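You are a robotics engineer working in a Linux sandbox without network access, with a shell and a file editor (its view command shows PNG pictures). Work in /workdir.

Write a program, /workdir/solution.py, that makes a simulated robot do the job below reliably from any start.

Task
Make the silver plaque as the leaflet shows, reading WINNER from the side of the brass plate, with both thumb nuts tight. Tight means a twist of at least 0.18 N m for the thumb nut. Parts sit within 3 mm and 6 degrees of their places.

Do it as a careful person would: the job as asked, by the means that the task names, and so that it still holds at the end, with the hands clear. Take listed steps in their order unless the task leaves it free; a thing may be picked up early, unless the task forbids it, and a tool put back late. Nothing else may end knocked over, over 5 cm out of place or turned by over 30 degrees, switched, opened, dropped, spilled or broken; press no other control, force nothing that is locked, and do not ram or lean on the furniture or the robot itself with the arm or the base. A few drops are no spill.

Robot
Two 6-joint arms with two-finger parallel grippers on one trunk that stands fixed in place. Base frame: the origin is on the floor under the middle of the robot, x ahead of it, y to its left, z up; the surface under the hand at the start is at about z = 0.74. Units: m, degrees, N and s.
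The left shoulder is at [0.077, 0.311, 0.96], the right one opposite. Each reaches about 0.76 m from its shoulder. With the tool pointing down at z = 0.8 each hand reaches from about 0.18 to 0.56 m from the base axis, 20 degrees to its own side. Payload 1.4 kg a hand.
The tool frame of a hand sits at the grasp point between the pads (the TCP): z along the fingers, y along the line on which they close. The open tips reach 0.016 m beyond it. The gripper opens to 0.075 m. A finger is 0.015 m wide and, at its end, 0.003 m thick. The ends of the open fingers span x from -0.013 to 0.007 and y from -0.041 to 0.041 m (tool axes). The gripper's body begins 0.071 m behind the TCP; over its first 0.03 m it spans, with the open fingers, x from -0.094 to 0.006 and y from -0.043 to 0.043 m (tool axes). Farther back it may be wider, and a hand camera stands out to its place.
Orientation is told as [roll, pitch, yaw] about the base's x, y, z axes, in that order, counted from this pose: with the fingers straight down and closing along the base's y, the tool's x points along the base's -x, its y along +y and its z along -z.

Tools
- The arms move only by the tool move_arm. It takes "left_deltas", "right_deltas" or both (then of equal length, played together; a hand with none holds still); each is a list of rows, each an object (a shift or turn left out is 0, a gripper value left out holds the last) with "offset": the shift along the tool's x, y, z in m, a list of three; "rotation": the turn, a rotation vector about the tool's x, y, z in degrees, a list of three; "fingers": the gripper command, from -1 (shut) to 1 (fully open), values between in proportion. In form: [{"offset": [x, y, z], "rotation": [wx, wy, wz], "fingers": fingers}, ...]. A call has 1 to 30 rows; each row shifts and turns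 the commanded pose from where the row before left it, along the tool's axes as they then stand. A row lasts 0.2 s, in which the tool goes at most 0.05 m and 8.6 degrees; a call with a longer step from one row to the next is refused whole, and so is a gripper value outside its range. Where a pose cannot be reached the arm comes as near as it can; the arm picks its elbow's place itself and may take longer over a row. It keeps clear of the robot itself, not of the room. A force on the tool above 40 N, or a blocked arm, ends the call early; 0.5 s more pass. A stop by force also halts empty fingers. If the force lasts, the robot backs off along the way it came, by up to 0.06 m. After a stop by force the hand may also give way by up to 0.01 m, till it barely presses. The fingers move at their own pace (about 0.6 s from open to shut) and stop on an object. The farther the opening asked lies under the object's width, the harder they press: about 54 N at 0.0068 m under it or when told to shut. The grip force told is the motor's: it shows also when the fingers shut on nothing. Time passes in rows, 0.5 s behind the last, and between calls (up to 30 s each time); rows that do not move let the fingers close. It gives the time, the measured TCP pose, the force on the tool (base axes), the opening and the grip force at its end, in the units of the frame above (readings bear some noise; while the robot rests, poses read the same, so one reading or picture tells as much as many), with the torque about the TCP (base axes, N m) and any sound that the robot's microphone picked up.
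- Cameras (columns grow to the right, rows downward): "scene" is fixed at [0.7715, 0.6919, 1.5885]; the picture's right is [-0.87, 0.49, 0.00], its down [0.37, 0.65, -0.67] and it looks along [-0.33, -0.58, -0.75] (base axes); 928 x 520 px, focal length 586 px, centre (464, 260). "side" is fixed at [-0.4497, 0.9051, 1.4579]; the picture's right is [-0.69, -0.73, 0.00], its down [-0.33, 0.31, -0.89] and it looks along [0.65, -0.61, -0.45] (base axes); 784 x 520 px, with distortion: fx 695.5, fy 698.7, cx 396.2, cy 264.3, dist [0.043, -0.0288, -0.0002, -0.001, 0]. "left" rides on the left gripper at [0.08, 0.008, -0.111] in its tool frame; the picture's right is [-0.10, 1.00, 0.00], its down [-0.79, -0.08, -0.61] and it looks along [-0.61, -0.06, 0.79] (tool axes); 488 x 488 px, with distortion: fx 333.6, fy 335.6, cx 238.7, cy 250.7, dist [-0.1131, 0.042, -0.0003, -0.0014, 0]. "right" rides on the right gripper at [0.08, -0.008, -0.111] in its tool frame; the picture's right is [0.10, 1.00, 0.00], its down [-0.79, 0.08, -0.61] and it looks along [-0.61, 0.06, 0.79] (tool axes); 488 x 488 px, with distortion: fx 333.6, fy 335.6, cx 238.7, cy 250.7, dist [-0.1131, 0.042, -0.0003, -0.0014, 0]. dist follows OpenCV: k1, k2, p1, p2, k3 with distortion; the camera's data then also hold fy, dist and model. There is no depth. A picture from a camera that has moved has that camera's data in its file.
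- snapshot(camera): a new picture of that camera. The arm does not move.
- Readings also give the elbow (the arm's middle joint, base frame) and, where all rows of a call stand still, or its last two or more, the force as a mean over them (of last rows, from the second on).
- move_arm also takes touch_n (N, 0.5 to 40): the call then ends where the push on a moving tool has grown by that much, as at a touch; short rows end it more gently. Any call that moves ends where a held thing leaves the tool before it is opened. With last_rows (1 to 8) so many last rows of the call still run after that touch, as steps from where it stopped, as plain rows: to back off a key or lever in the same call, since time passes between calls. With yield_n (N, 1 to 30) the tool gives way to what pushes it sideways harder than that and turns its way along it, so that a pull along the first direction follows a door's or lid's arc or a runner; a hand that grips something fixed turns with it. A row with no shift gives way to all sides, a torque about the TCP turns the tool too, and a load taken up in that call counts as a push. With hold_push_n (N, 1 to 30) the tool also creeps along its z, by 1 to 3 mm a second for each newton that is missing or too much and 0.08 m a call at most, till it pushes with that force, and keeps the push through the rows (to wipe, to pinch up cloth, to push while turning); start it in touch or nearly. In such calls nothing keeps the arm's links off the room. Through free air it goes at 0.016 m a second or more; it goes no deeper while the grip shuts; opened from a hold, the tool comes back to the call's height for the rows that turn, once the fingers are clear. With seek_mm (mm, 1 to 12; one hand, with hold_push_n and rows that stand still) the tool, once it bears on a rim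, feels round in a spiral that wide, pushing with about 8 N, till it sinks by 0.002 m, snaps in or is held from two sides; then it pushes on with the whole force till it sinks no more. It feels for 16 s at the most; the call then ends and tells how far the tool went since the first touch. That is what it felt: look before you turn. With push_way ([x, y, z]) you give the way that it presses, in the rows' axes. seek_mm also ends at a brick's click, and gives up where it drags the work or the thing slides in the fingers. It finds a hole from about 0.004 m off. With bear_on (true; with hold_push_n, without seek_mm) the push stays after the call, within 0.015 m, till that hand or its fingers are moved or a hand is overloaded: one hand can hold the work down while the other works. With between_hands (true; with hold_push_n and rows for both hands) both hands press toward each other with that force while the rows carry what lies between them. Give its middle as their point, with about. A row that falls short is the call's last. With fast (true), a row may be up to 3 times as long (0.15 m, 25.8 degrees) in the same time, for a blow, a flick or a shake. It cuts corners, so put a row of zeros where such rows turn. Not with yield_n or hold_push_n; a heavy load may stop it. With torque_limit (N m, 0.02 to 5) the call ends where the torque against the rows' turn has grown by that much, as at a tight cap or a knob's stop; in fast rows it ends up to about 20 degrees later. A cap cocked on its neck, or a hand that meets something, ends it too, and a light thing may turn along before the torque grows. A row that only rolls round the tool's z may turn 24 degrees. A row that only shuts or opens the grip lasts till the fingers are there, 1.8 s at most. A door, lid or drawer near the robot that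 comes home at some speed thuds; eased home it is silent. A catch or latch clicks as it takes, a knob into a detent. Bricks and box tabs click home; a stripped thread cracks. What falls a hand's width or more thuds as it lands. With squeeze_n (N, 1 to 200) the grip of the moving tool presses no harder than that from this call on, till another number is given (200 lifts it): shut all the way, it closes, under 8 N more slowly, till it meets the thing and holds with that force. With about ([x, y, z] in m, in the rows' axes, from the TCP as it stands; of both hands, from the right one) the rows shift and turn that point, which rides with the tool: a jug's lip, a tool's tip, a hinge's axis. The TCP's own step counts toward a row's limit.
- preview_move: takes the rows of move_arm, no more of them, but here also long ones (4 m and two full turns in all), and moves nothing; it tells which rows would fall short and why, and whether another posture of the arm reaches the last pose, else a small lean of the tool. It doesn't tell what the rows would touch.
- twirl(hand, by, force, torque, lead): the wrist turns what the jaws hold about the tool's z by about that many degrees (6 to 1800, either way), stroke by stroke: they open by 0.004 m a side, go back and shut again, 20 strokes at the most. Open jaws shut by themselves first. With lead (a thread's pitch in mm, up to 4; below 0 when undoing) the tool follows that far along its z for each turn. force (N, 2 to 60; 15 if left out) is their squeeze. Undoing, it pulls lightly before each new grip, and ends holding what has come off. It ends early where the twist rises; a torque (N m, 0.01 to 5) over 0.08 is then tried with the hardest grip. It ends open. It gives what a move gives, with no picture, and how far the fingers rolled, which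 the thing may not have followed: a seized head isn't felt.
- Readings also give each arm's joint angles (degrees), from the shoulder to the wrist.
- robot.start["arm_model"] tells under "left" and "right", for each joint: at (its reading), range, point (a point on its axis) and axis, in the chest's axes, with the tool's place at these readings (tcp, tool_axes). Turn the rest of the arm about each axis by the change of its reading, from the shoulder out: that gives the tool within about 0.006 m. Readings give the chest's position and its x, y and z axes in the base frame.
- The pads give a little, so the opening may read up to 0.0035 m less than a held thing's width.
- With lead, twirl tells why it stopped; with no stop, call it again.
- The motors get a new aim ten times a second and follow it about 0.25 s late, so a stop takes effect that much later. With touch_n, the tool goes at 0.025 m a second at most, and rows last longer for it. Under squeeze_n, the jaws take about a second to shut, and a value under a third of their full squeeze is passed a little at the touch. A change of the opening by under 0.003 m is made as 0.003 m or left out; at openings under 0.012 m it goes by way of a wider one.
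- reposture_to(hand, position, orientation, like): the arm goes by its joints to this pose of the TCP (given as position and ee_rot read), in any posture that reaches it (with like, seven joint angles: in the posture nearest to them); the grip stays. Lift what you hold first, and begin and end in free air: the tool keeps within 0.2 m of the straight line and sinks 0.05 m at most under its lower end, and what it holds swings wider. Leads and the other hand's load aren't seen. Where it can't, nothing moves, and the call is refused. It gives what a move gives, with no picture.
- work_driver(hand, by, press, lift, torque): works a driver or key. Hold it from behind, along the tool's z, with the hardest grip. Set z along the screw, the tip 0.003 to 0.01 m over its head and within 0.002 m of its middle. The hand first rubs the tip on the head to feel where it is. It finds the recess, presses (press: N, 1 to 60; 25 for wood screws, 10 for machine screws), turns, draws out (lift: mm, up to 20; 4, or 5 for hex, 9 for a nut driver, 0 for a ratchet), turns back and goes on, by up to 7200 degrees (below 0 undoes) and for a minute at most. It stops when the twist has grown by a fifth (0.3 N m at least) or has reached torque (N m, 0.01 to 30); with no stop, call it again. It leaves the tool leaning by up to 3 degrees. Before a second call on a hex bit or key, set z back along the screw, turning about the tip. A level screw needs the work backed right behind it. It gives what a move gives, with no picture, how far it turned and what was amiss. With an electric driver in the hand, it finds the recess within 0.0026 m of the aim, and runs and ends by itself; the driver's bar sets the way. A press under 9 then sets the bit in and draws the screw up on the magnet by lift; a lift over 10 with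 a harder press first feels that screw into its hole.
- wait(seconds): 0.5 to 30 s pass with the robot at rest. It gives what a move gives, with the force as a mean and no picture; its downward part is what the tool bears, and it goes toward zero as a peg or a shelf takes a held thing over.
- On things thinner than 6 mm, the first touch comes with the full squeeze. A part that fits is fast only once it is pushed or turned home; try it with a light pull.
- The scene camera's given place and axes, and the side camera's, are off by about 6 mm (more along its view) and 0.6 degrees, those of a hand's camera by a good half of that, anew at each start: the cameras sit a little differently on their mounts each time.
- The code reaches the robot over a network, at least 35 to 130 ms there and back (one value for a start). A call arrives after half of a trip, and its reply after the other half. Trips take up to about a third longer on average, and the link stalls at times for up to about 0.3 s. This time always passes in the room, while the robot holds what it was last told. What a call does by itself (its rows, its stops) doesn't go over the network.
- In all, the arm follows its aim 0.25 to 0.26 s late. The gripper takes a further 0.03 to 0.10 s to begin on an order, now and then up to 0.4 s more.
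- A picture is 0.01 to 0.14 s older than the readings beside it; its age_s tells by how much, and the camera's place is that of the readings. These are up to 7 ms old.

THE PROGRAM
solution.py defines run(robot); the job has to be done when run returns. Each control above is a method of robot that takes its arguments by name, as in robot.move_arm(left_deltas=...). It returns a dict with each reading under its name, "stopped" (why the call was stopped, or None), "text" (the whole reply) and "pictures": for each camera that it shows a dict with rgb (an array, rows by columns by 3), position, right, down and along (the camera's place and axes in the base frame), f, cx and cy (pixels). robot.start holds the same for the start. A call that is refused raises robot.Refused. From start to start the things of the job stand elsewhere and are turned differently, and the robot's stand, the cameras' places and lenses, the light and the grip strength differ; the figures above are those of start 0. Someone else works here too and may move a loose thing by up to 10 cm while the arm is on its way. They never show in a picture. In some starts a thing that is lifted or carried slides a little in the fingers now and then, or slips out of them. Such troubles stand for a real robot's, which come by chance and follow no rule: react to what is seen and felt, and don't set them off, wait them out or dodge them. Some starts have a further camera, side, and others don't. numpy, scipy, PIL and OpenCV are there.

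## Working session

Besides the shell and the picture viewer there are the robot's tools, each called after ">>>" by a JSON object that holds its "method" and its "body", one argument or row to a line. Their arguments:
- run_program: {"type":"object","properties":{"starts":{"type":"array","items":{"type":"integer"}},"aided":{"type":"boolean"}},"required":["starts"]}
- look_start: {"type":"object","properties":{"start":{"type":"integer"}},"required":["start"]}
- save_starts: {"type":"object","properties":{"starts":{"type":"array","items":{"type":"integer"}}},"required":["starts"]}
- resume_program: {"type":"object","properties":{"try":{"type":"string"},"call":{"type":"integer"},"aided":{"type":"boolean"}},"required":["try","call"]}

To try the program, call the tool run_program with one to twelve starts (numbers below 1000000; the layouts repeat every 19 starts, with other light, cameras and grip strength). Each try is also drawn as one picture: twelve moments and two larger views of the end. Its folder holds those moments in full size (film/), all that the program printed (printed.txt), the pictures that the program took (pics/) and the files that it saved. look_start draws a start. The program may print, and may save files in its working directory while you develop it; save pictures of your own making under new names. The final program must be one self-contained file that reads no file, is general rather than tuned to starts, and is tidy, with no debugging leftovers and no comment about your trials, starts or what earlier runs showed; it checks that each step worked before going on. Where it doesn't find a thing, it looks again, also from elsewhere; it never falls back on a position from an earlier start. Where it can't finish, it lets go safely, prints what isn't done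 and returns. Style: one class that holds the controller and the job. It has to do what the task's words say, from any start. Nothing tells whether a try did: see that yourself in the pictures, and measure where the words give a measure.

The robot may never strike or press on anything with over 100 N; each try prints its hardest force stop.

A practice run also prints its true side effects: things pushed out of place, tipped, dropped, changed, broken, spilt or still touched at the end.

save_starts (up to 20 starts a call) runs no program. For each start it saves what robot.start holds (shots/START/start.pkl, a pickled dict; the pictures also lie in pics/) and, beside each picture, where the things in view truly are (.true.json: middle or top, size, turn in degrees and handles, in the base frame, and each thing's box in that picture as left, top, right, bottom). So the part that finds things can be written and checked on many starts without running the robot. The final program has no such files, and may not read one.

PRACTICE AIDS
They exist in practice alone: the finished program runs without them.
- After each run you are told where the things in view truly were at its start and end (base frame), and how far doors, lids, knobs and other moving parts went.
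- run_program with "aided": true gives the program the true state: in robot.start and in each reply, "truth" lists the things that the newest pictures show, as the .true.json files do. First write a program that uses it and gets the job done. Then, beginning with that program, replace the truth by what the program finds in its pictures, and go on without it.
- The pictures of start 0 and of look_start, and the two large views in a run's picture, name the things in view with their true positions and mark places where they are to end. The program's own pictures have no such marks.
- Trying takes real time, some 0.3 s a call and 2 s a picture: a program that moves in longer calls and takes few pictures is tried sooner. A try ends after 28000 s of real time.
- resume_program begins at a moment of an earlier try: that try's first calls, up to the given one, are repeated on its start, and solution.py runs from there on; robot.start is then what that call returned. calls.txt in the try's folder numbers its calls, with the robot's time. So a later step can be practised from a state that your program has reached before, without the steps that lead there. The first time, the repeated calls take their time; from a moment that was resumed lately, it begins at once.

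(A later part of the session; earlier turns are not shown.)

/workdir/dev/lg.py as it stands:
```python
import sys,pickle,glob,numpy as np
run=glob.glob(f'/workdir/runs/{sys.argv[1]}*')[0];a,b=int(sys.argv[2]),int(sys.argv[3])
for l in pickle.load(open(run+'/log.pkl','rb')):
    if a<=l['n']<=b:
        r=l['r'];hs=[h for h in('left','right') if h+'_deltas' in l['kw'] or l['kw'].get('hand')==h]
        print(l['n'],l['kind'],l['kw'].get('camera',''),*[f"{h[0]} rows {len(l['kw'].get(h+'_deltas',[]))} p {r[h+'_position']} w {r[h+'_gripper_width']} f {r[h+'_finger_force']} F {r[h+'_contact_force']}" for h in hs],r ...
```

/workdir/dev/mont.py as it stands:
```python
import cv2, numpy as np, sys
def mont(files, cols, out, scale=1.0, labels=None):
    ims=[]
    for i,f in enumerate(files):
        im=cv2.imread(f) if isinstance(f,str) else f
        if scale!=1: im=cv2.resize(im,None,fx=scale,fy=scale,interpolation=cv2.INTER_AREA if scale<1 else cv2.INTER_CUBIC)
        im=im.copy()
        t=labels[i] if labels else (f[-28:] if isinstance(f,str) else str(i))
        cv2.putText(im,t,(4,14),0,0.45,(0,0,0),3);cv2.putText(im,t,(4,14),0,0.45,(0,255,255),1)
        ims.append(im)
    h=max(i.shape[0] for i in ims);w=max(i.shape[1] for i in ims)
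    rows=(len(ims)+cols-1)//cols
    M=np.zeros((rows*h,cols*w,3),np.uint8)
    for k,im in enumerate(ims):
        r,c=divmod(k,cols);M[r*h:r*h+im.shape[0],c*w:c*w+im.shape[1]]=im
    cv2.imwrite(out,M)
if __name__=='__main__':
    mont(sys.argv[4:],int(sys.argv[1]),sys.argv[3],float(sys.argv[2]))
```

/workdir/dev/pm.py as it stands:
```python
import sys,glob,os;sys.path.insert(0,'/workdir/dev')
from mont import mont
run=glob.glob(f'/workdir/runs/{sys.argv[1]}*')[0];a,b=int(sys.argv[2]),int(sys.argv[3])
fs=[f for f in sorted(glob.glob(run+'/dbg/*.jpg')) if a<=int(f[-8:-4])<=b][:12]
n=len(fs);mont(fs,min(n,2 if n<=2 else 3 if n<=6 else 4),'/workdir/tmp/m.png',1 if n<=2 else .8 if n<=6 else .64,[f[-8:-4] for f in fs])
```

>>> {"method": "resume_program", "body": {
  "try": "026_start122",
  "call": 168
}}

```text
start 122: the program ran to its end; ended at 1093 s after 438 calls; force stops 0; side effects: none; picture: runs/027_start122/film.png
truly, at the start (base frame, m): backing strip middle [0.558, 0.015, 0.765], turned -90.0 degrees; window strip middle [0.47, 0.015, 0.765], turned -90.0 degrees; star tile middle [0.744, -0.245, 0.759], turned -58.0 degrees; letter w tile middle [0.47, 0.265, 0.759], turned 0.0 degrees; letter i tile middle [0.429, -0.287, 0.759], turned -65.0 degrees; letter n tile middle [0.505, 0.35, 0.759], turned -167.0 degrees; letter n tile middle [0.517, -0.215, 0.759], turned -176.0 degrees; letter e tile middle [0.759, 0.266, 0.759], turned 117.0 degrees; letter r tile middle [0.559, 0.322, 0.759], turned 58.0 degrees; star tile middle [0.544, -0.332, 0.759], turned 115.0 degrees; thumb nut middle [0.684, 0.39, 0.752], turned 173.0 degrees; thumb nut middle [0.491, -0.337, 0.76], turned 86.0 degrees; strip rest middle [0.515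, 0.015, 0.755], turned -90.0 degrees; letter l tile middle [0.54, 0.265, 0.759], turned -90.0 degrees; letter t tile middle [0.47, -0.235, 0.759], turned -180.0 degrees; plaque base middle [0.672, 0.015, 0.775], turned -90.0 degrees
truly, at the end (base frame, m): backing strip middle [0.503, 0.014, 0.787], turned -91.0 degrees; window strip middle [0.501, 0.014, 0.795], turned -91.0 degrees; star tile middle [0.504, 0.137, 0.801], turned -91.0 degrees; letter w tile middle [0.47, 0.265, 0.759], turned 0.0 degrees; letter i tile middle [0.429, -0.287, 0.759], turned -65.0 degrees; letter n tile middle [0.505, 0.35, 0.759], turned -167.0 degrees; letter n tile middle [0.517, -0.215, 0.759], turned -176.0 degrees; letter e tile middle [0.501, -0.038, 0.801], turned -91.0 degrees; letter r tile middle [0.578, 0.313, 0.764], turned 78.0 degrees; star tile middle [0.5, -0.108, 0.801], turned 89.0 degrees; thumb nut middle [0.505, 0.182, 0.817], turned 179.0 degrees; thumb nut middle [0.491, -0.337, 0.76], turned 86.0 degrees; plaque base middle [0.488, 0.015, 0.785], turned -91.0 degrees; letter t tile middle [0.47, -0.235, 0.759], turned -180.0 degrees; strip rest middle [0.515, 0.014, 0.755], turned -90.0 degrees; plaque project board middle [0.69, 0.015, 0.744], turned -90.0 degrees
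180 move_arm STOPPED stopped in row 3 (left hand): the held thing left the tool; the commanded pose is now the 
[181 t=268 r=25] RECOVER nut 6 left 0.0
[313 t=500 r=357] RECOVER E 5 left 29.0
[344 t=555 r=427] RECOVER R 3 None None
[606 t=1093 r=921] END
```

```bash
cd /workdir; grep -v "land" runs/027_start122/say.txt | cut -c1-200 | awk '!/search/ || c++<2' | head -70; python dev/lg.py 027 172 182; python dev/pm.py 027_start122 172 200; cp tmp/m.png tmp/m1.png;  python dev/pm.py 027_start122 335 366
```

```text
[168 t=241 r=7] fetch nut 6 [695.7 377.3 754.3] tilt 65 ('left', False, 14.7, np.float64(32.0))
[180 t=265 r=24] STOPPED stopped in row 3 (left hand): the held thing left the tool; the commanded pose is now the measured one
[181 t=268 r=25] RECOVER nut 6 left 0.0
[186 t=273 r=36] fetch nut 14 [710.1 373.6 754.2] tilt 65 ('left', False, 15.6, np.float64(32.0))
[204 t=310 r=68] fetch nut 14 [440.7 354.8 762.6] tilt 90 ('left', False, 5.6, np.float64(44.0))
[218 t=337 r=93] fetch nut 14 [445.3 317.6 763.6] tilt 1 ('left', True, 0.1, np.float64(44.0))
[231 t=362 r=118] nut [-0.1 -0.7  7.7]
[234 t=365 r=122] CHECKPOINT nut True
[234 t=365 r=122] fetch E 5 [766.3 248.8 758.9] tilt 1 ('left', False, 18.2, np.float64(56.5))
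[248 t=392 r=146] fetch E 5 [447.7 316.9 759.4] tilt 0 ('left', True, 5.2, np.float64(47.0))
[263 t=420 r=171] unseen in hand E 5
[267 t=427 r=187] unseen in hand E 5
[267 t=427 r=187] tile [ 2.  -1.   9.4 -0.4 -0.4  0. ]
[272 t=435 r=205] unseen in hand E 5
[272 t=435 r=205] tile [-0.3  1.6  9.3  0.4 -0.2  0.6]
[277 t=443 r=225] unseen in hand E 5
[277 t=443 r=225] tile [-0.4  1.7  9.3  0.2  0.1  0.4]
[282 t=451 r=243] unseen in hand E 5
[282 t=451 r=243] tile [ 1.1  0.3  9.4 -0.5 -0.6  0.1]
[287 t=459 r=263] unseen in hand E 5
[287 t=459 r=263] tile [-1.2 -0.9  6.8 -0.3 -0.4  0.2]
[292 t=468 r=284] tile [ 0.5 -0.1  4.8  0.1  0.4 -0.5]
[297 t=476 r=302] unseen in hand E 5
[297 t=476 r=302] tile [ 0.6  2.   7.6 -0.2 -0.3  0.3]
[302 t=483 r=321] unseen in hand E 5
[302 t=483 r=321] tile [ 1.8  0.6  4.6 -0.2 -1.2  0.6]
[307 t=491 r=339] tile [ 1.9  1.9  7.2  0.7 -1.4  0.4]
[312 t=499 r=355] unseen in hand E 5
[312 t=499 r=355] tile [ 2.   2.   7.4 -0.  -0.4  0.4]
[313 t=500 r=357] RECOVER E 5 left 29.0
[322 t=519 r=378] fetch E 15 [443.4 314.7 759.5] tilt 0 ('left', True, 5.2, np.float64(47.0))
[337 t=546 r=412] tile [ 2.9 -1.1  0.1 -0.6  0.5 -0.3]
[341 t=549 r=421] tile in True [ 1.4 -0.3 -1.2 -0.8 -0.  -0.3]
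[341 t=549 r=421] CHECKPOINT E True
[341 t=549 r=422] fetch R 3 [568.6 309.3 759.4] tilt 0 ('left', False, 13.8, np.float64(43.0))
[344 t=555 r=427] RECOVER R 3 None None
[354 t=570 r=441] search R [472.9 -95.5 759. ]
[357 t=579 r=448] search R [622.8 -99.5 759. ]
[488 t=894 r=676] CHECKPOINT R False
[488 t=894 r=676] fetch star 13 [ 735.4 -262.1  758.7] tilt 1 ('right', False, 20.7, np.float64(43.0))
[505 t=925 r=704] fetch star 13 [ 525.6 -281.2  758.8] tilt 0 ('right', False, 11.4, np.float64(43.0))
[518 t=948 r=725] fetch star 13 [584.6   2.6 760. ] tilt 1 ('left', True, 5.4, np.float64(47.0))
[531 t=975 r=754] unseen in hand star 13
[531 t=975 r=754] tile [-1.5  0.4  2.9  0.7  0.5 -0. ]
[535 t=978 r=762] tile in True [-0.7 -0.6 -0.5  0.5  0.9 -0. ]
[535 t=978 r=762] CHECKPOINT star True
[535 t=978 r=762] fetch star 9 [ 533.3 -342.8  758.9] tilt 1 ('right', True, 1.9, np.float64(47.0))
[548 t=1007 r=794] tile [-0.4  2.   6.5  0.2 -0.2 -0.1]
[553 t=1015 r=808] tile [-0.5  2.   6.3  0.6 -0.1  0.2]
[558 t=1023 r=822] tile [-0.7  2.   6.2  0.4 -0.1  0.1]
[563 t=1031 r=837] tile [-0.5 -0.9  4.1 -0.3 -0.3  0.2]
[567 t=1035 r=844] tile in True [-2.5 -0.3  2.1  0.1  9.8 -0.1]
[567 t=1035 r=844] fetch star 9 [ 495.2 -117.1  803.2] tilt 10 ('right', True, 2.2, np.float64(47.0))
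[583 t=1055 r=876] tile [-1.1 -0.7 -1.  -0.3  1.8 -0. ]
[587 t=1059 r=882] tile in True [-2.8 -0.3  1.1  0.3  9.7 -0.2]
[587 t=1059 r=882] fetch star 9 [ 495.2 -117.2  802.2] tilt 10 ('right', True, 2.7, np.float64(47.0))
[602 t=1090 r=916] tile [ 1.   0.6 -0.7  0.8 -1.  -0. ]
[606 t=1093 r=921] tile in True [ 1.1  0.1 -0.2  0.1 -1.4 -0.2]
[606 t=1093 r=921] CHECKPOINT star True
[606 t=1093 r=921] END
172 snapshot left 
173 move_arm  l rows 3 p [0.6619, 0.3862, 0.7872] w 0.0319 f 0.0 F [-2.9, -0.4, -0.8] 
174 snapshot left 
175 move_arm  l rows 2 p [0.6664, 0.3817, 0.7926] w 0.0319 f 0.0 F [-8.6, 1.0, 1.7] 
176 snapshot left 
177 move_arm  l rows 7 p [0.6809, 0.3901, 0.765] w 0.0319 f 0.0 F [-4.1, -0.1, 0.2] 
178 move_arm  l rows 1 p [0.681, 0.3903, 0.765] w 0.0269 f 27.0 F [1.0, -0.9, 1.5] 
179 move_arm  l rows 7 p [0.68, 0.3891, 0.7941] w 0.0269 f 26.8 F [-2.7, -0.3, -2.0] 
180 move_arm  l rows 20 p [0.6553, 0.3873, 0.822] w 0.0 f 46.0 F [-0.1, 1.2, -0.2] stopped in row 3 (left hand): the held thing left the tool; the commanded pose is now the measured one
181 reposture_to  l rows 0 p [0.6549, 0.3883, 0.822] w 0.0 f 46.3 F [1.8, -1.0, 0.9] 
182 move_arm  l rows 1 p [0.6548, 0.3886, 0.822] w 0.0 f 46.0 F [3.6, 0.4, 0.6] 
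```

View /workdir/tmp/m1.png

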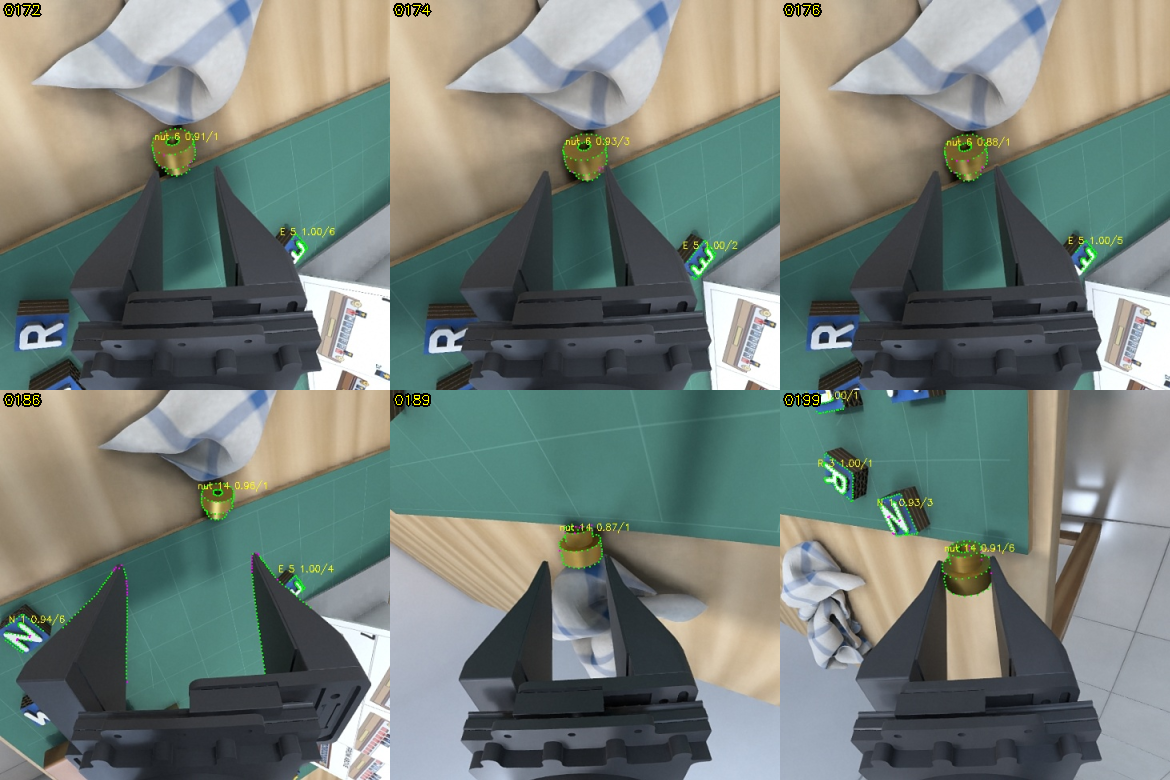

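View /workdir/tmp/m.png

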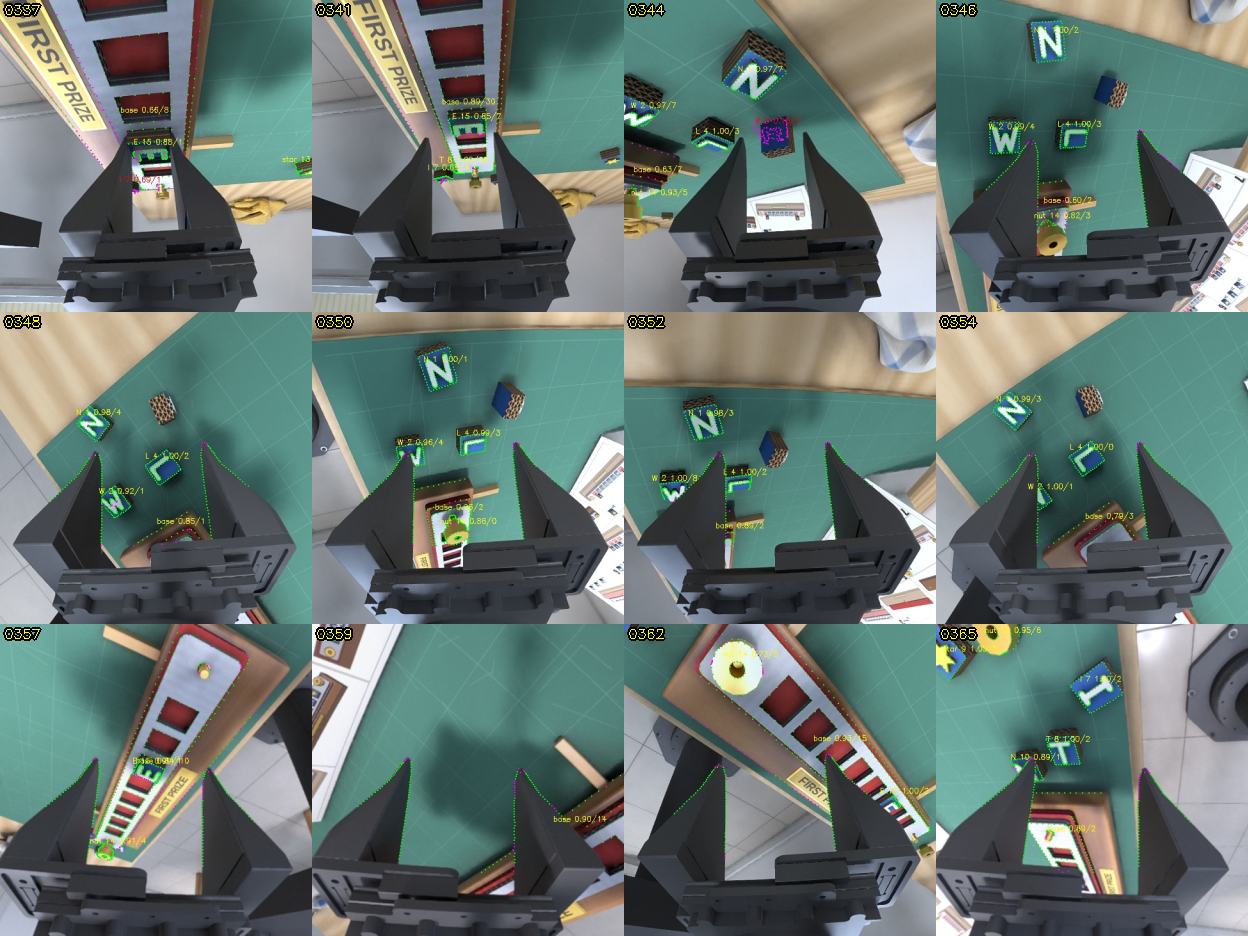

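```bash
cd /workdir; wc -l src/*.py; ls runs | tail -8; cat dev/build.sh; cat tmp/devsol.py; cat dev/lg.py; cat dev/pm.py
```

```text
   186 src/a_head.py
   195 src/b_shapes.py
   264 src/c_core.py
   185 src/d_vision.py
   194 src/e_find.py
   336 src/f_move.py
   157 src/g_hold.py
   431 src/h_job.py
  1948 total
023_start106
023_start107
024_start14
024_start8
025_start6
026_start112
026_start122
027_start122
cd /workdir/src; cat [a-z]_*.py > ../dev/core.py
import sys; sys.path.insert(0,'/workdir/dev')
from h import *
def run(robot):
    m=Dev(robot,3600)
    m.make()
    m.finish()
import sys,pickle,glob,numpy as np
run=glob.glob(f'/workdir/runs/{sys.argv[1]}*')[0];a,b=int(sys.argv[2]),int(sys.argv[3])
for l in pickle.load(open(run+'/log.pkl','rb')):
    if a<=l['n']<=b:
        r=l['r'];hs=[h for h in('left','right') if h+'_deltas' in l['kw'] or l['kw'].get('hand')==h]
        print(l['n'],l['kind'],l['kw'].get('camera',''),*[f"{h[0]} rows {len(l['kw'].get(h+'_deltas',[]))} p {r[h+'_position']} w {r[h+'_gripper_width']} f {r[h+'_finger_force']} F {r[h+'_contact_force']}" for h in hs],r.get('stopped') or '')
import sys,glob,os;sys.path.insert(0,'/workdir/dev')
from mont import mont
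run=glob.glob(f'/workdir/runs/{sys.argv[1]}*')[0];a,b=int(sys.argv[2]),int(sys.argv[3])
fs=[f for f in sorted(glob.glob(run+'/dbg/*.jpg')) if a<=int(f[-8:-4])<=b][:12]
n=len(fs);mont(fs,min(n,2 if n<=2 else 3 if n<=6 else 4),'/workdir/tmp/m.png',1 if n<=2 else .8 if n<=6 else .64,[f[-8:-4] for f in fs])
```

```bash
cd /workdir; cat src/a_head.py src/b_shapes.py
```

```text
"""Builds the silver WINNER plaque.

The hand cameras track the parts by their edges. One Kalman filter holds the
poses of all parts together with the errors of both arms, so that the arms are
calibrated as they work. The base is lifted onto the strip rest, where the
hands reach it from straight above, and is carried home when it is finished.

Shapes are written in millimetres and degrees; poses are 4x4 matrices in metres.
A part's x runs the way that the plaque is read, its y up the letters.
"""
from contextlib import suppress
from functools import partial
from itertools import product
from types import SimpleNamespace

import cv2
import numpy as np
from scipy.spatial import ConvexHull
from scipy.spatial.transform import Rotation

MM, DEG = 1e-3, np.pi / 180
HANDS = ('left', 'right')
JOINTS = [0, 1, 3, 4, 5, 6]
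UPRIGHT = np.array([0, 0, 0, 0, 90 * DEG, 0])
DOWN = np.diag([-1.0, 1, -1, 1])
UP, SLANTS = (0, 0, 1), [(0.6, 0, 0.8), (-0.6, 0, 0.8), (0, 0.6, 0.8), (0, -0.6, 0.8)]
TABLE = 0.74
OPEN = 75
LAG = np.array([0.28, 0.8, 0.7, 0.5, 0.45, 0.35]) * DEG
STIFFNESS = np.array([80, 80, 80, 13, 13, 13])
STUD, PITCH, STRIP = 168, 35, 8
ENDS = (-1, 1)
STRIPS = ('backing', 'window')
BIG = (*STRIPS, 'base')
HOVER, REGRASP, TRIES = 32, 4, 6
HOME, FAR, NEAR = 171, 72, -12
TILES = {1: 'W', 2: 'I', 3: 'N', 4: 'N', 5: 'E', 6: 'R', 0: 'star', 7: 'star'}
NUT_GRIP, TWIST = 12, 0.45
RED, SILVER, BLUE, INK, BRASS, WOOD, ANY = range(7)


def shift(x=0, y=0, z=0):
    """A translation by millimetres."""
    pose = np.eye(4)
    pose[:3, 3] = x * MM, y * MM, z * MM
    return pose


def step(six):
    """The pose of a translation (m) and a rotation vector (rad)."""
    pose = np.eye(4)
    pose[:3, :3] = cv2.Rodrigues(np.array(six[3:], float))[0]
    pose[:3, 3] = six[:3]
    return pose


def turn(axis, degrees):
    """A rotation about 'x', 'y' or 'z'."""
    return step(np.eye(6)[3 + 'xyz'.index(axis)] * degrees * DEG)


def inv(pose):
    return np.linalg.inv(pose)


def gap(start, end):
    """The six numbers for which start @ step(six) is end."""
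    pose = inv(start) @ end
    return np.r_[pose[:3, 3], cv2.Rodrigues(pose[:3, :3].copy())[0].ravel()]


def level(pose, height):
    """The pose laid flat, at a height in millimetres."""
    return shift(*pose[:2, 3] / MM, height) @ turn('z', np.arctan2(pose[1, 0], pose[0, 0]) / DEG)


def adjoint(pose):
    """Maps a small step of a frame to that of a frame fixed to it at pose."""
    matrix = np.zeros((6, 6))
    matrix[:3, :3] = matrix[3:, 3:] = pose[:3, :3].T
    matrix[:3, 3:] = pose[:3, :3].T @ np.cross(np.eye(3), pose[:3, 3]).T
    return matrix


def spread(millimetres, degrees):
    """Standard deviations of a pose; each argument is one number or three."""
    return np.r_[np.ones(3) * millimetres * MM, np.ones(3) * degrees * DEG]


def turned(sigma, pose):
    """The covariance, in a pose's own axes, of deviations along its parent's axes."""
    axes = np.kron(np.eye(2), pose[:3, :3])
    return axes.T * sigma ** 2 @ axes


def carry(pose, points):
    return points @ np.swapaxes(pose[..., :3, :3], -1, -2) + pose[..., None, :3, 3]


def unit(vectors):
    return vectors / (np.linalg.norm(vectors, axis=-1, keepdims=True) + 1e-12)


def tilt_of(pose):
    """The angle in degrees between a pose's z and that of its parent."""
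    return np.arccos(np.clip(pose[..., 2, 2], -1, 1)) / DEG


def lookup(image, pixels):
    """The image's values at an array of pixel positions."""
    pixels = np.asarray(pixels, np.float32)
    rows = pixels.reshape(-1, pixels.shape[-2], 2)
    values = cv2.remap(image, rows, None, cv2.INTER_LINEAR, borderMode=cv2.BORDER_REPLICATE)
    return values.reshape(pixels.shape[:-1] + image.shape[2:])


def oblong(length, width, x=0, y=0, radius=0):
    corners = np.array([[1, -1], [1, 1], [-1, 1], [-1, -1]]) * [length / 2 - radius, width / 2 - radius]
    if radius:
        angles = (np.arange(4)[:, None] + np.linspace(-1, 0, 4)) * np.pi / 2
        corners = corners[:, None] + radius * np.stack([np.cos(angles), np.sin(angles)], -1)
    return corners.reshape(-1, 2) + [x, y]


def circle(radius, x=0, sides=16):
    """A polygon whose sides touch the circle."""
    angles = np.arange(sides) * 2 * np.pi / sides
    return radius / np.cos(np.pi / sides) * np.c_[np.cos(angles), np.sin(angles)] + [x, 0]


def edge(start, end, colour, spacing=3, seen=(0, 0, 0), unseen=(0, 0, 0), radius=0):
    """Samples of a straight edge that has the colour on its left.

    A row holds point, direction, the normal of a face that has to be seen, that of
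    one that has to be unseen, the radius to which the edge is rounded, and colour.
    """
    start, end = np.array(start, float), np.array(end, float)
    count = max(1, round(np.linalg.norm(end - start) / spacing))
    return np.array([[*(start + (end - start) * (k + 0.5) / count) * MM, *unit(end - start),
                      *seen, *unseen, radius * MM, colour] for k in range(count)])


def rim(outline, z, colour, spacing=3, hole=False, facing=1, radius=0):
    """Samples round a level face; a rounded rim shows only against what is behind it."""
    points = np.c_[outline, np.full(len(outline), z)][::-facing if hole else facing]
    return np.vstack([
        edge(a, b, colour, spacing, (0, 0, facing), np.cross(unit(b - a), (0, 0, bool(radius))), radius)
        for a, b in zip(points, np.roll(points, -1, 0))])


def flanks(outline, height):
    """Samples round the upright faces of a block, for views that show little of its top."""
    samples = []
    for a, b in zip(outline, np.roll(outline, -1, 0)):
        corners = [(*a, 0), (*b, 0), (*b, height), (*a, height)]
        normal = np.cross(unit(np.r_[b - a, 0]), (0, 0, 1))
        samples += [edge(corners[k - 1], corners[k], ANY, 2.5, normal, (0, 0, 1) - 0.58 * normal) for k in range(4)]
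    return np.vstack(samples)


def barrel(x, radius, bottom, top, colour):
    """Samples of both outlines of an upright cylinder."""
    ends = [(x, 0, bottom), (x, 0, top)]
    return np.vstack([edge(*ends[::way], colour, 2, radius=radius) for way in (1, -1)])


def solid(corners):
    """The convex hull of the corners, as ten planes with outward normals."""
    planes = np.unique(ConvexHull(np.array(corners) * MM).equations.round(6), axis=0)
    return np.vstack([planes, np.tile([0, 0, 0, -1.0], (10 - len(planes), 1))])


def prism(outline, bottom, top):
    return solid([(x, y, z) for x, y in outline for z in (bottom, top)])


def cloud(outline, bottom, top, count=1):
    """Points round the lower and upper face of a prism."""
    ring = np.vstack([np.linspace(a, b, count, endpoint=False) for a, b in zip(outline, np.roll(outline, -1, 0))])
    return np.array([(x, y, z) for x, y in ring for z in (bottom, top)]) * MM


def model(edges=(), solids=(), **more):
    return SimpleNamespace(edges=np.vstack([np.zeros((0, 14)), *edges]),
                           solids=np.array(solids).reshape(-1, 10, 4), **more)


STROKES = {
    'W': [[(-9, 10), (-4.5, -10), (0, 4), (4.5, -10), (9, 10)]],
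    'I': [[(0, -10), (0, 10)], [(-4, 10), (4, 10)], [(-4, -10), (4, -10)]],
    'N': [[(-7, -10), (-7, 10), (7, -10), (7, 10)]],
    'E': [[(7, 10), (-6, 10), (-6, -10), (7, -10)], [(-6, 0), (4, 0)]],
    'R': [[(-6.5, -10), (-6.5, 10), (3, 10), (6.5, 7.5), (6.5, 2.5), (3, 0), (-6.5, 0)], [(0.5, 0), (7, -10)]],
    'T': [[(-8, 10), (8, 10)], [(0, 10), (0, -10)]],
    'L': [[(-6, 10), (-6, -10), (7, -10)]],
    'star': [],
}
TILE_GRID = np.array(list(product(np.linspace(-11, 11, 19), np.linspace(-13, 13, 23), [20]))) * MM
# Height, rear edge, front edge and thickness of a finger, from its tip to its root.
FINGER = np.array([(16, -7.5, 3, 2.5), (7, -14, 7, 4.2), (-12, -25, 8.5, 7.5), (-51, -49, 11.5, 24),
                   (-71, -55, 12, 24)])
TIP_CORNERS = np.array([(-7.5, 0, 16), (3, 0, 16)]) * MM
PALM = [(oblong(106, 112, -41), -111, -69), (oblong(84, 84, -44.5), -200, -111), (oblong(23, 44, 79.5), -135, -112)]


def grip_pose(yaw, tilt):
    """The tool's pose with the middle of its pads at the origin; at zero it points down and closes along y."""
    return turn('z', yaw) @ turn('y', -tilt) @ DOWN @ shift(3, 0, -11)


def low_grip(x, height, yaw, tilt):
    """A grip whose lowest fingertip corner is at that height."""
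    pose = grip_pose(yaw, tilt)
    return shift(x, 0, height) @ shift(z=-carry(pose, TIP_CORNERS)[:, 2].min() / MM) @ pose


def grasps(cases):
    """Gathers cases of the tool's pose, the width, a cost and whether the part can be fitted when held so."""
    return SimpleNamespace(**dict(zip(('poses', 'widths', 'costs', 'fitting'), map(np.array, zip(*cases)))))


def all_round(widths, height, lean):
    """Grasps from every side of a small part, for its width at each yaw."""
    tilts = (*range(-140, 141, 10), -160, -135, -125, -55, -45, 45, 55, 125, 135, 160, 180)
    return [(shift(z=height) @ grip_pose(yaw, tilt), width, min(abs(tilt), 60) / 40,
             abs(tilt) <= lean and width == widths[0]) for yaw, width in widths.items() for tilt in tilts]


def corner_grasps():
    """Grasps across a tile's corners, for one that is too far off to be taken by its faces."""
    return [(shift(z=13.5) @ grip_pose(yaw + skew, tilt), 39.5, 6 + abs(skew) / 8, False)
            for yaw in (41, 139, 221, 319) for skew in (-8, 0, 8) for tilt in (40, 45, 50, 52, 54, 55)]


def nut_grasps():
    """Grasps from every side of a nut; from its side, it is held more safely the deeper it sits between the pads."""
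    cases = []
    for pose, width, cost, fitting in all_round(dict.fromkeys(range(0, 360, 30), 27), NUT_GRIP, 0):
        sideways = abs(pose[2, 2]) < 0.8
        cases.append((pose, width, cost + 3 * sideways, fitting))
        cases += [(shift(z=3) @ pose @ shift(z=depth), width, cost + 2 - depth / 2, False)
                  for depth in (2, 4) if sideways]
    return grasps(cases)


def post_grasps(x, height, width):
    """Grasps of an upright round part of the base."""
    return grasps((low_grip(x, height, yaw, tilt), width, abs(tilt) / 60, True)
                  for yaw in range(0, 360, 10) for tilt in range(-50, 51, 5))


def cheapest_way(costs, ends):
    """The (place, grasp) at each pick and each set-down on the way from place 0 to one of the ends, and its cost."""
    ahead = np.full(len(costs), np.inf, np.float32)
    ahead[ends] = 0
    onward = costs[ends].min(0)
    for _ in range(4):
        ahead[ends.stop:] = REGRASP + (costs[ends.stop:] + onward).min(1)
        onward = (costs + ahead[:, None]).min(0)
    way, place, total = [], 0, (costs[0] + onward).min()
    while np.isfinite(total) and not ends.start <= place < ends.stop:
        grasp = (costs[place] + onward).argmin()
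        way += [(place, grasp), ((costs[:, grasp] + ahead).argmin(), grasp)]
        place = way[-1][0]
    return way, total


def tile_model(kind):
    """A blue tile with a raised sign, and the sign's pattern on TILE_GRID."""
    image = np.zeros((400, 400), np.uint8)
    for stroke in STROKES[kind]:
        cv2.polylines(image, [np.int32(np.round(np.array(stroke) * 10 + 200))], False, 1, 42)
    if kind == 'star':
        points = circle(1, sides=12)[:, ::-1] * np.tile([[12.4], [6]], (6, 1))
        cv2.fillPoly(image, [np.int32(np.round(points * 10 + 200))], 1)
    edges = [rim(oblong(26, 30), 16, BLUE, 2.5), flanks(oblong(26, 30), 16)]
    for contour in cv2.findContours(image, cv2.RETR_LIST, cv2.CHAIN_APPROX_NONE)[0]:
        outline = cv2.approxPolyDP(contour, 1.5, True)[::-1, 0] / 10 - 20
        edges.append(rim(outline, 20, INK, 2.5))
    pattern = lookup(cv2.GaussianBlur(np.float32(image), (0, 0), 7), TILE_GRID[:, :2] / MM * 10 + 200)
    return model(edges, [prism(oblong(26, 30), 0, 16), prism(oblong(21, 24), 16, 20)],
                 points=cloud(oblong(26, 30), 0, 16), middle=np.array([0, 0, 10 * MM]), rests=[np.eye(4)],
                 pattern=unit(pattern - pattern.mean()), squeeze=20, weight=0.1,
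                 grasps=grasps(all_round({0: 30, 90: 26, 180: 30, 270: 26}, 13, 30) + corner_grasps()))


def strip_grasps(end, width):
    """Grasps across a strip near one of its ends, with the hand well clear of the middle."""
    cases = [(low_grip(end * x, 1.7, yaw, tilt), width, ((x - 140) / 40) ** 2 + (tilt / 40) ** 2, True)
             for x in range(90, 151, 10) for yaw in (0, 180) for tilt in range(-45, 46, 5)]
    return grasps(case for case in cases if (end * carry(case[0], PALM_POINTS)[:, 0] > 0.02).all())


def strip_model(length, width, colour, windows, weight):
    edges = [rim(oblong(length, width, radius=5), STRIP, colour, 7)]
    edges += [rim(circle(4.35, x), STRIP, colour, hole=True) for x in (-STUD, STUD)]
    edges += [rim(oblong(27, 31, (k - 3.5) * PITCH), STRIP, colour, 7, hole=True) for k in range(windows)]
    return model(edges, [prism(oblong(length, width), 0, STRIP)], weight=weight,
                 handles={end: strip_grasps(end, width) for end in ENDS})


def base_model(*strips):
    """The base with these strips on it; the origin lies on the wood, midway between the studs."""
    level = STRIP * len(strips)
    edges = [rim(oblong(381.4, 91.6, y=-14), -4, WOOD, 7, radius=4)]
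    foot = np.c_[oblong(381.4, 91.6, y=-14), np.full(4, -18)]
    edges += [edge(a, b, WOOD, 7, np.cross(unit(b - a), (0, 0, 1)), (0, 0, -1), 3.5)
              for a, b in zip(foot, np.roll(foot, -1, 0))]
    edges += [barrel(x, 3.8, level + 2, 24, BRASS) for x in (-STUD, STUD)]
    solids = [prism(oblong(390, 100, y=-14), -22, 0)] + [prism(circle(4, x, 8), 0, 28) for x in (-STUD, STUD)]
    for k, strip in enumerate(strips):
        edges.append(strip.edges + np.eye(14)[2] * k * STRIP * MM)
        solids.append(strip.solids[0] @ shift(z=-k * STRIP))
    return model(edges, solids, weight=8,
                 handles={end: post_grasps(end * STUD, max(3, level + 1.5), 8) for end in ENDS})


def nut_model():
    edges = [rim(circle(13.7, sides=24), 22, ANY), rim(circle(4.2), 22, ANY, hole=True),
             rim(circle(13.7, sides=24), 10, ANY, facing=-1), rim(circle(9), 0, ANY, facing=-1),
             rim(circle(4.2), 0, ANY, hole=True, facing=-1),
             rim(circle(13.7, sides=24), 10, ANY), rim(circle(9), 0, ANY),
             rim(circle(13.7, sides=24), 22, ANY, facing=-1),
             barrel(0, 13.7, 11, 21, ANY), barrel(0, 9, 1, 9, ANY)]
    return model(edges, [prism(circle(12.8, sides=8), 10, 22), prism(circle(8.4, sides=8), 0, 10)],
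                 points=np.vstack([cloud(circle(13.6, sides=12), 10, 22), cloud(circle(9, sides=12), 0, 10)]),
                 middle=np.array([0, 0, 14 * MM]), rests=[turn('y', tilt) for tilt in (0, 90, 180)],
                 squeeze=30, weight=0.4, grasps=nut_grasps())


def finger_points(side, heights, count=2):
    sections = [[np.interp(-z, -FINGER[:, 0], column) for column in FINGER.T] for z in heights]
    return np.array([(x, side * y, z) for z, rear, front, thick in sections
                     for x in np.linspace(rear, front, count) for y in (0, thick)])


def jaws_model():
    """The outlines of the open fingers as the hand's own camera sees them."""
    edges = []
    for side in (-1, 1):
        line = [(-39, 0, -35), (-25, 0, -12), (-14, 0, 7), (-7.5, 0, 16), (3, 0, 16),
                (3, 1.9, 16), (3.3, 3, 14.5), (6, 4.2, 7), (6, 7.5, -12), (6, 17, -35)]
        line = (np.array(line) + [0, OPEN / 2, 0]) * [1, side, 1]
        edges += [edge(a, b, ANY, 2) for a, b in zip(line, line[1:])]
    return model(edges)


FINGER_POINTS = finger_points(1, (16, 11, 6, 0, -8, -18, -32, -51), 5) * MM
PALM_POINTS = np.vstack([cloud(*part, 4) for part in PALM])
HAND_CORNERS = np.vstack([cloud(oblong(10.5, 32, -2.25), 16, 16)[::2], cloud(*PALM[0], 2)[1::2], cloud(*PALM[2])[1::2]])
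SIGHT_LINE = np.outer((0.1, 0.2, 0.35, 0.5), (80, 0, -111 - HOVER)) * MM
TILE_TURNS = np.array(
    [turn('z', yaw) for yaw in range(0, 360, 8)]
    + [turn('z', way) @ turn('x', 24) @ turn('z', yaw) for way in range(0, 360, 45) for yaw in range(0, 360, 10)]
    + [turn('z', way) @ turn('x', 90) @ turn('z', yaw) for way in range(0, 360, 12) for yaw in range(0, 360, 90)])
NUT_TURNS = np.array([np.eye(4), turn('y', 180)]
                     + [turn('z', way) @ turn('y', tilt) for tilt in (20, 45, 65, 90, 115, 140, 160)
                        for way in range(0, 360, 24 if 30 < tilt < 150 else 45)])
NUT_HANDLES = {end: post_grasps(end * STUD, 25, 27) for end in ENDS}
SPIRAL = [shift(radius * np.cos(k * np.pi / 3), radius * np.sin(k * np.pi / 3), 4 - k / 5)
          for k, radius in enumerate(np.interp(range(21), (0, 6, 15, 20), (1.5, 4, 4, 0)))]
# A dipped tile's way into the window's corner: inset, height, lean and press, row by row.
SLIDE = np.vstack([np.linspace((2, -4, 7, 0.5), (-4.5, -4, 7, 0.9), 6),
                   np.linspace((-4, -4, 6, 1), (-3, -6, 0, 1.5), 5),
                   np.linspace((-2, -7, 0, 1.5), (0, -8, 0, 1.5), 3)])
SLACK = spread(0.5, 0.12)
# How far outside its true place an edge shows, and how unsure it is, in pixels and by colour.
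EDGE_BLOOM = np.array([0.2, 0.27, 0, 0.2, 0, 0, 0])
EDGE_NOISE = np.array([0.3, 0.3, 0.3, 0.3, 0.5, 0.8, 0.3])
MODELS = {kind: tile_model(kind) for kind in STROKES}
MODELS.update(
    nut=nut_model(), jaws=jaws_model(), camera=model(),
    backing=strip_model(376, 58, RED, 0, 0.5), window=strip_model(368, 50, SILVER, 8, 0.3),
    rest=model(solids=[prism(bar, 0, 12) for bar in (oblong(12, 150, -147), oblong(12, 150, 147), oblong(294, 12))]),
    mat=model(solids=[prism(oblong(720, 560, y=175), -9, 0), prism(oblong(1800, 800, y=280), -40, -9)]),
    leaflet=model(solids=[solid([(x, y, z) for x in (-212, 212) for y, z in ((252, 0), (445, 268), (460, 0))])]),
    palm=model(solids=[prism(*part) for part in PALM[:2]]), guard=model(solids=[prism(oblong(230, 130), -290, -65)]))
MODELS.update({f'base {count}': base_model(*[MODELS[name] for name in STRIPS[:count]]) for count in range(3)})
MODELS.update({f'finger {side}': model(solids=[solid(finger_points(side, FINGER[k:k + 2, 0])) for k in range(4)])
               for side in (-1, 1)})
```

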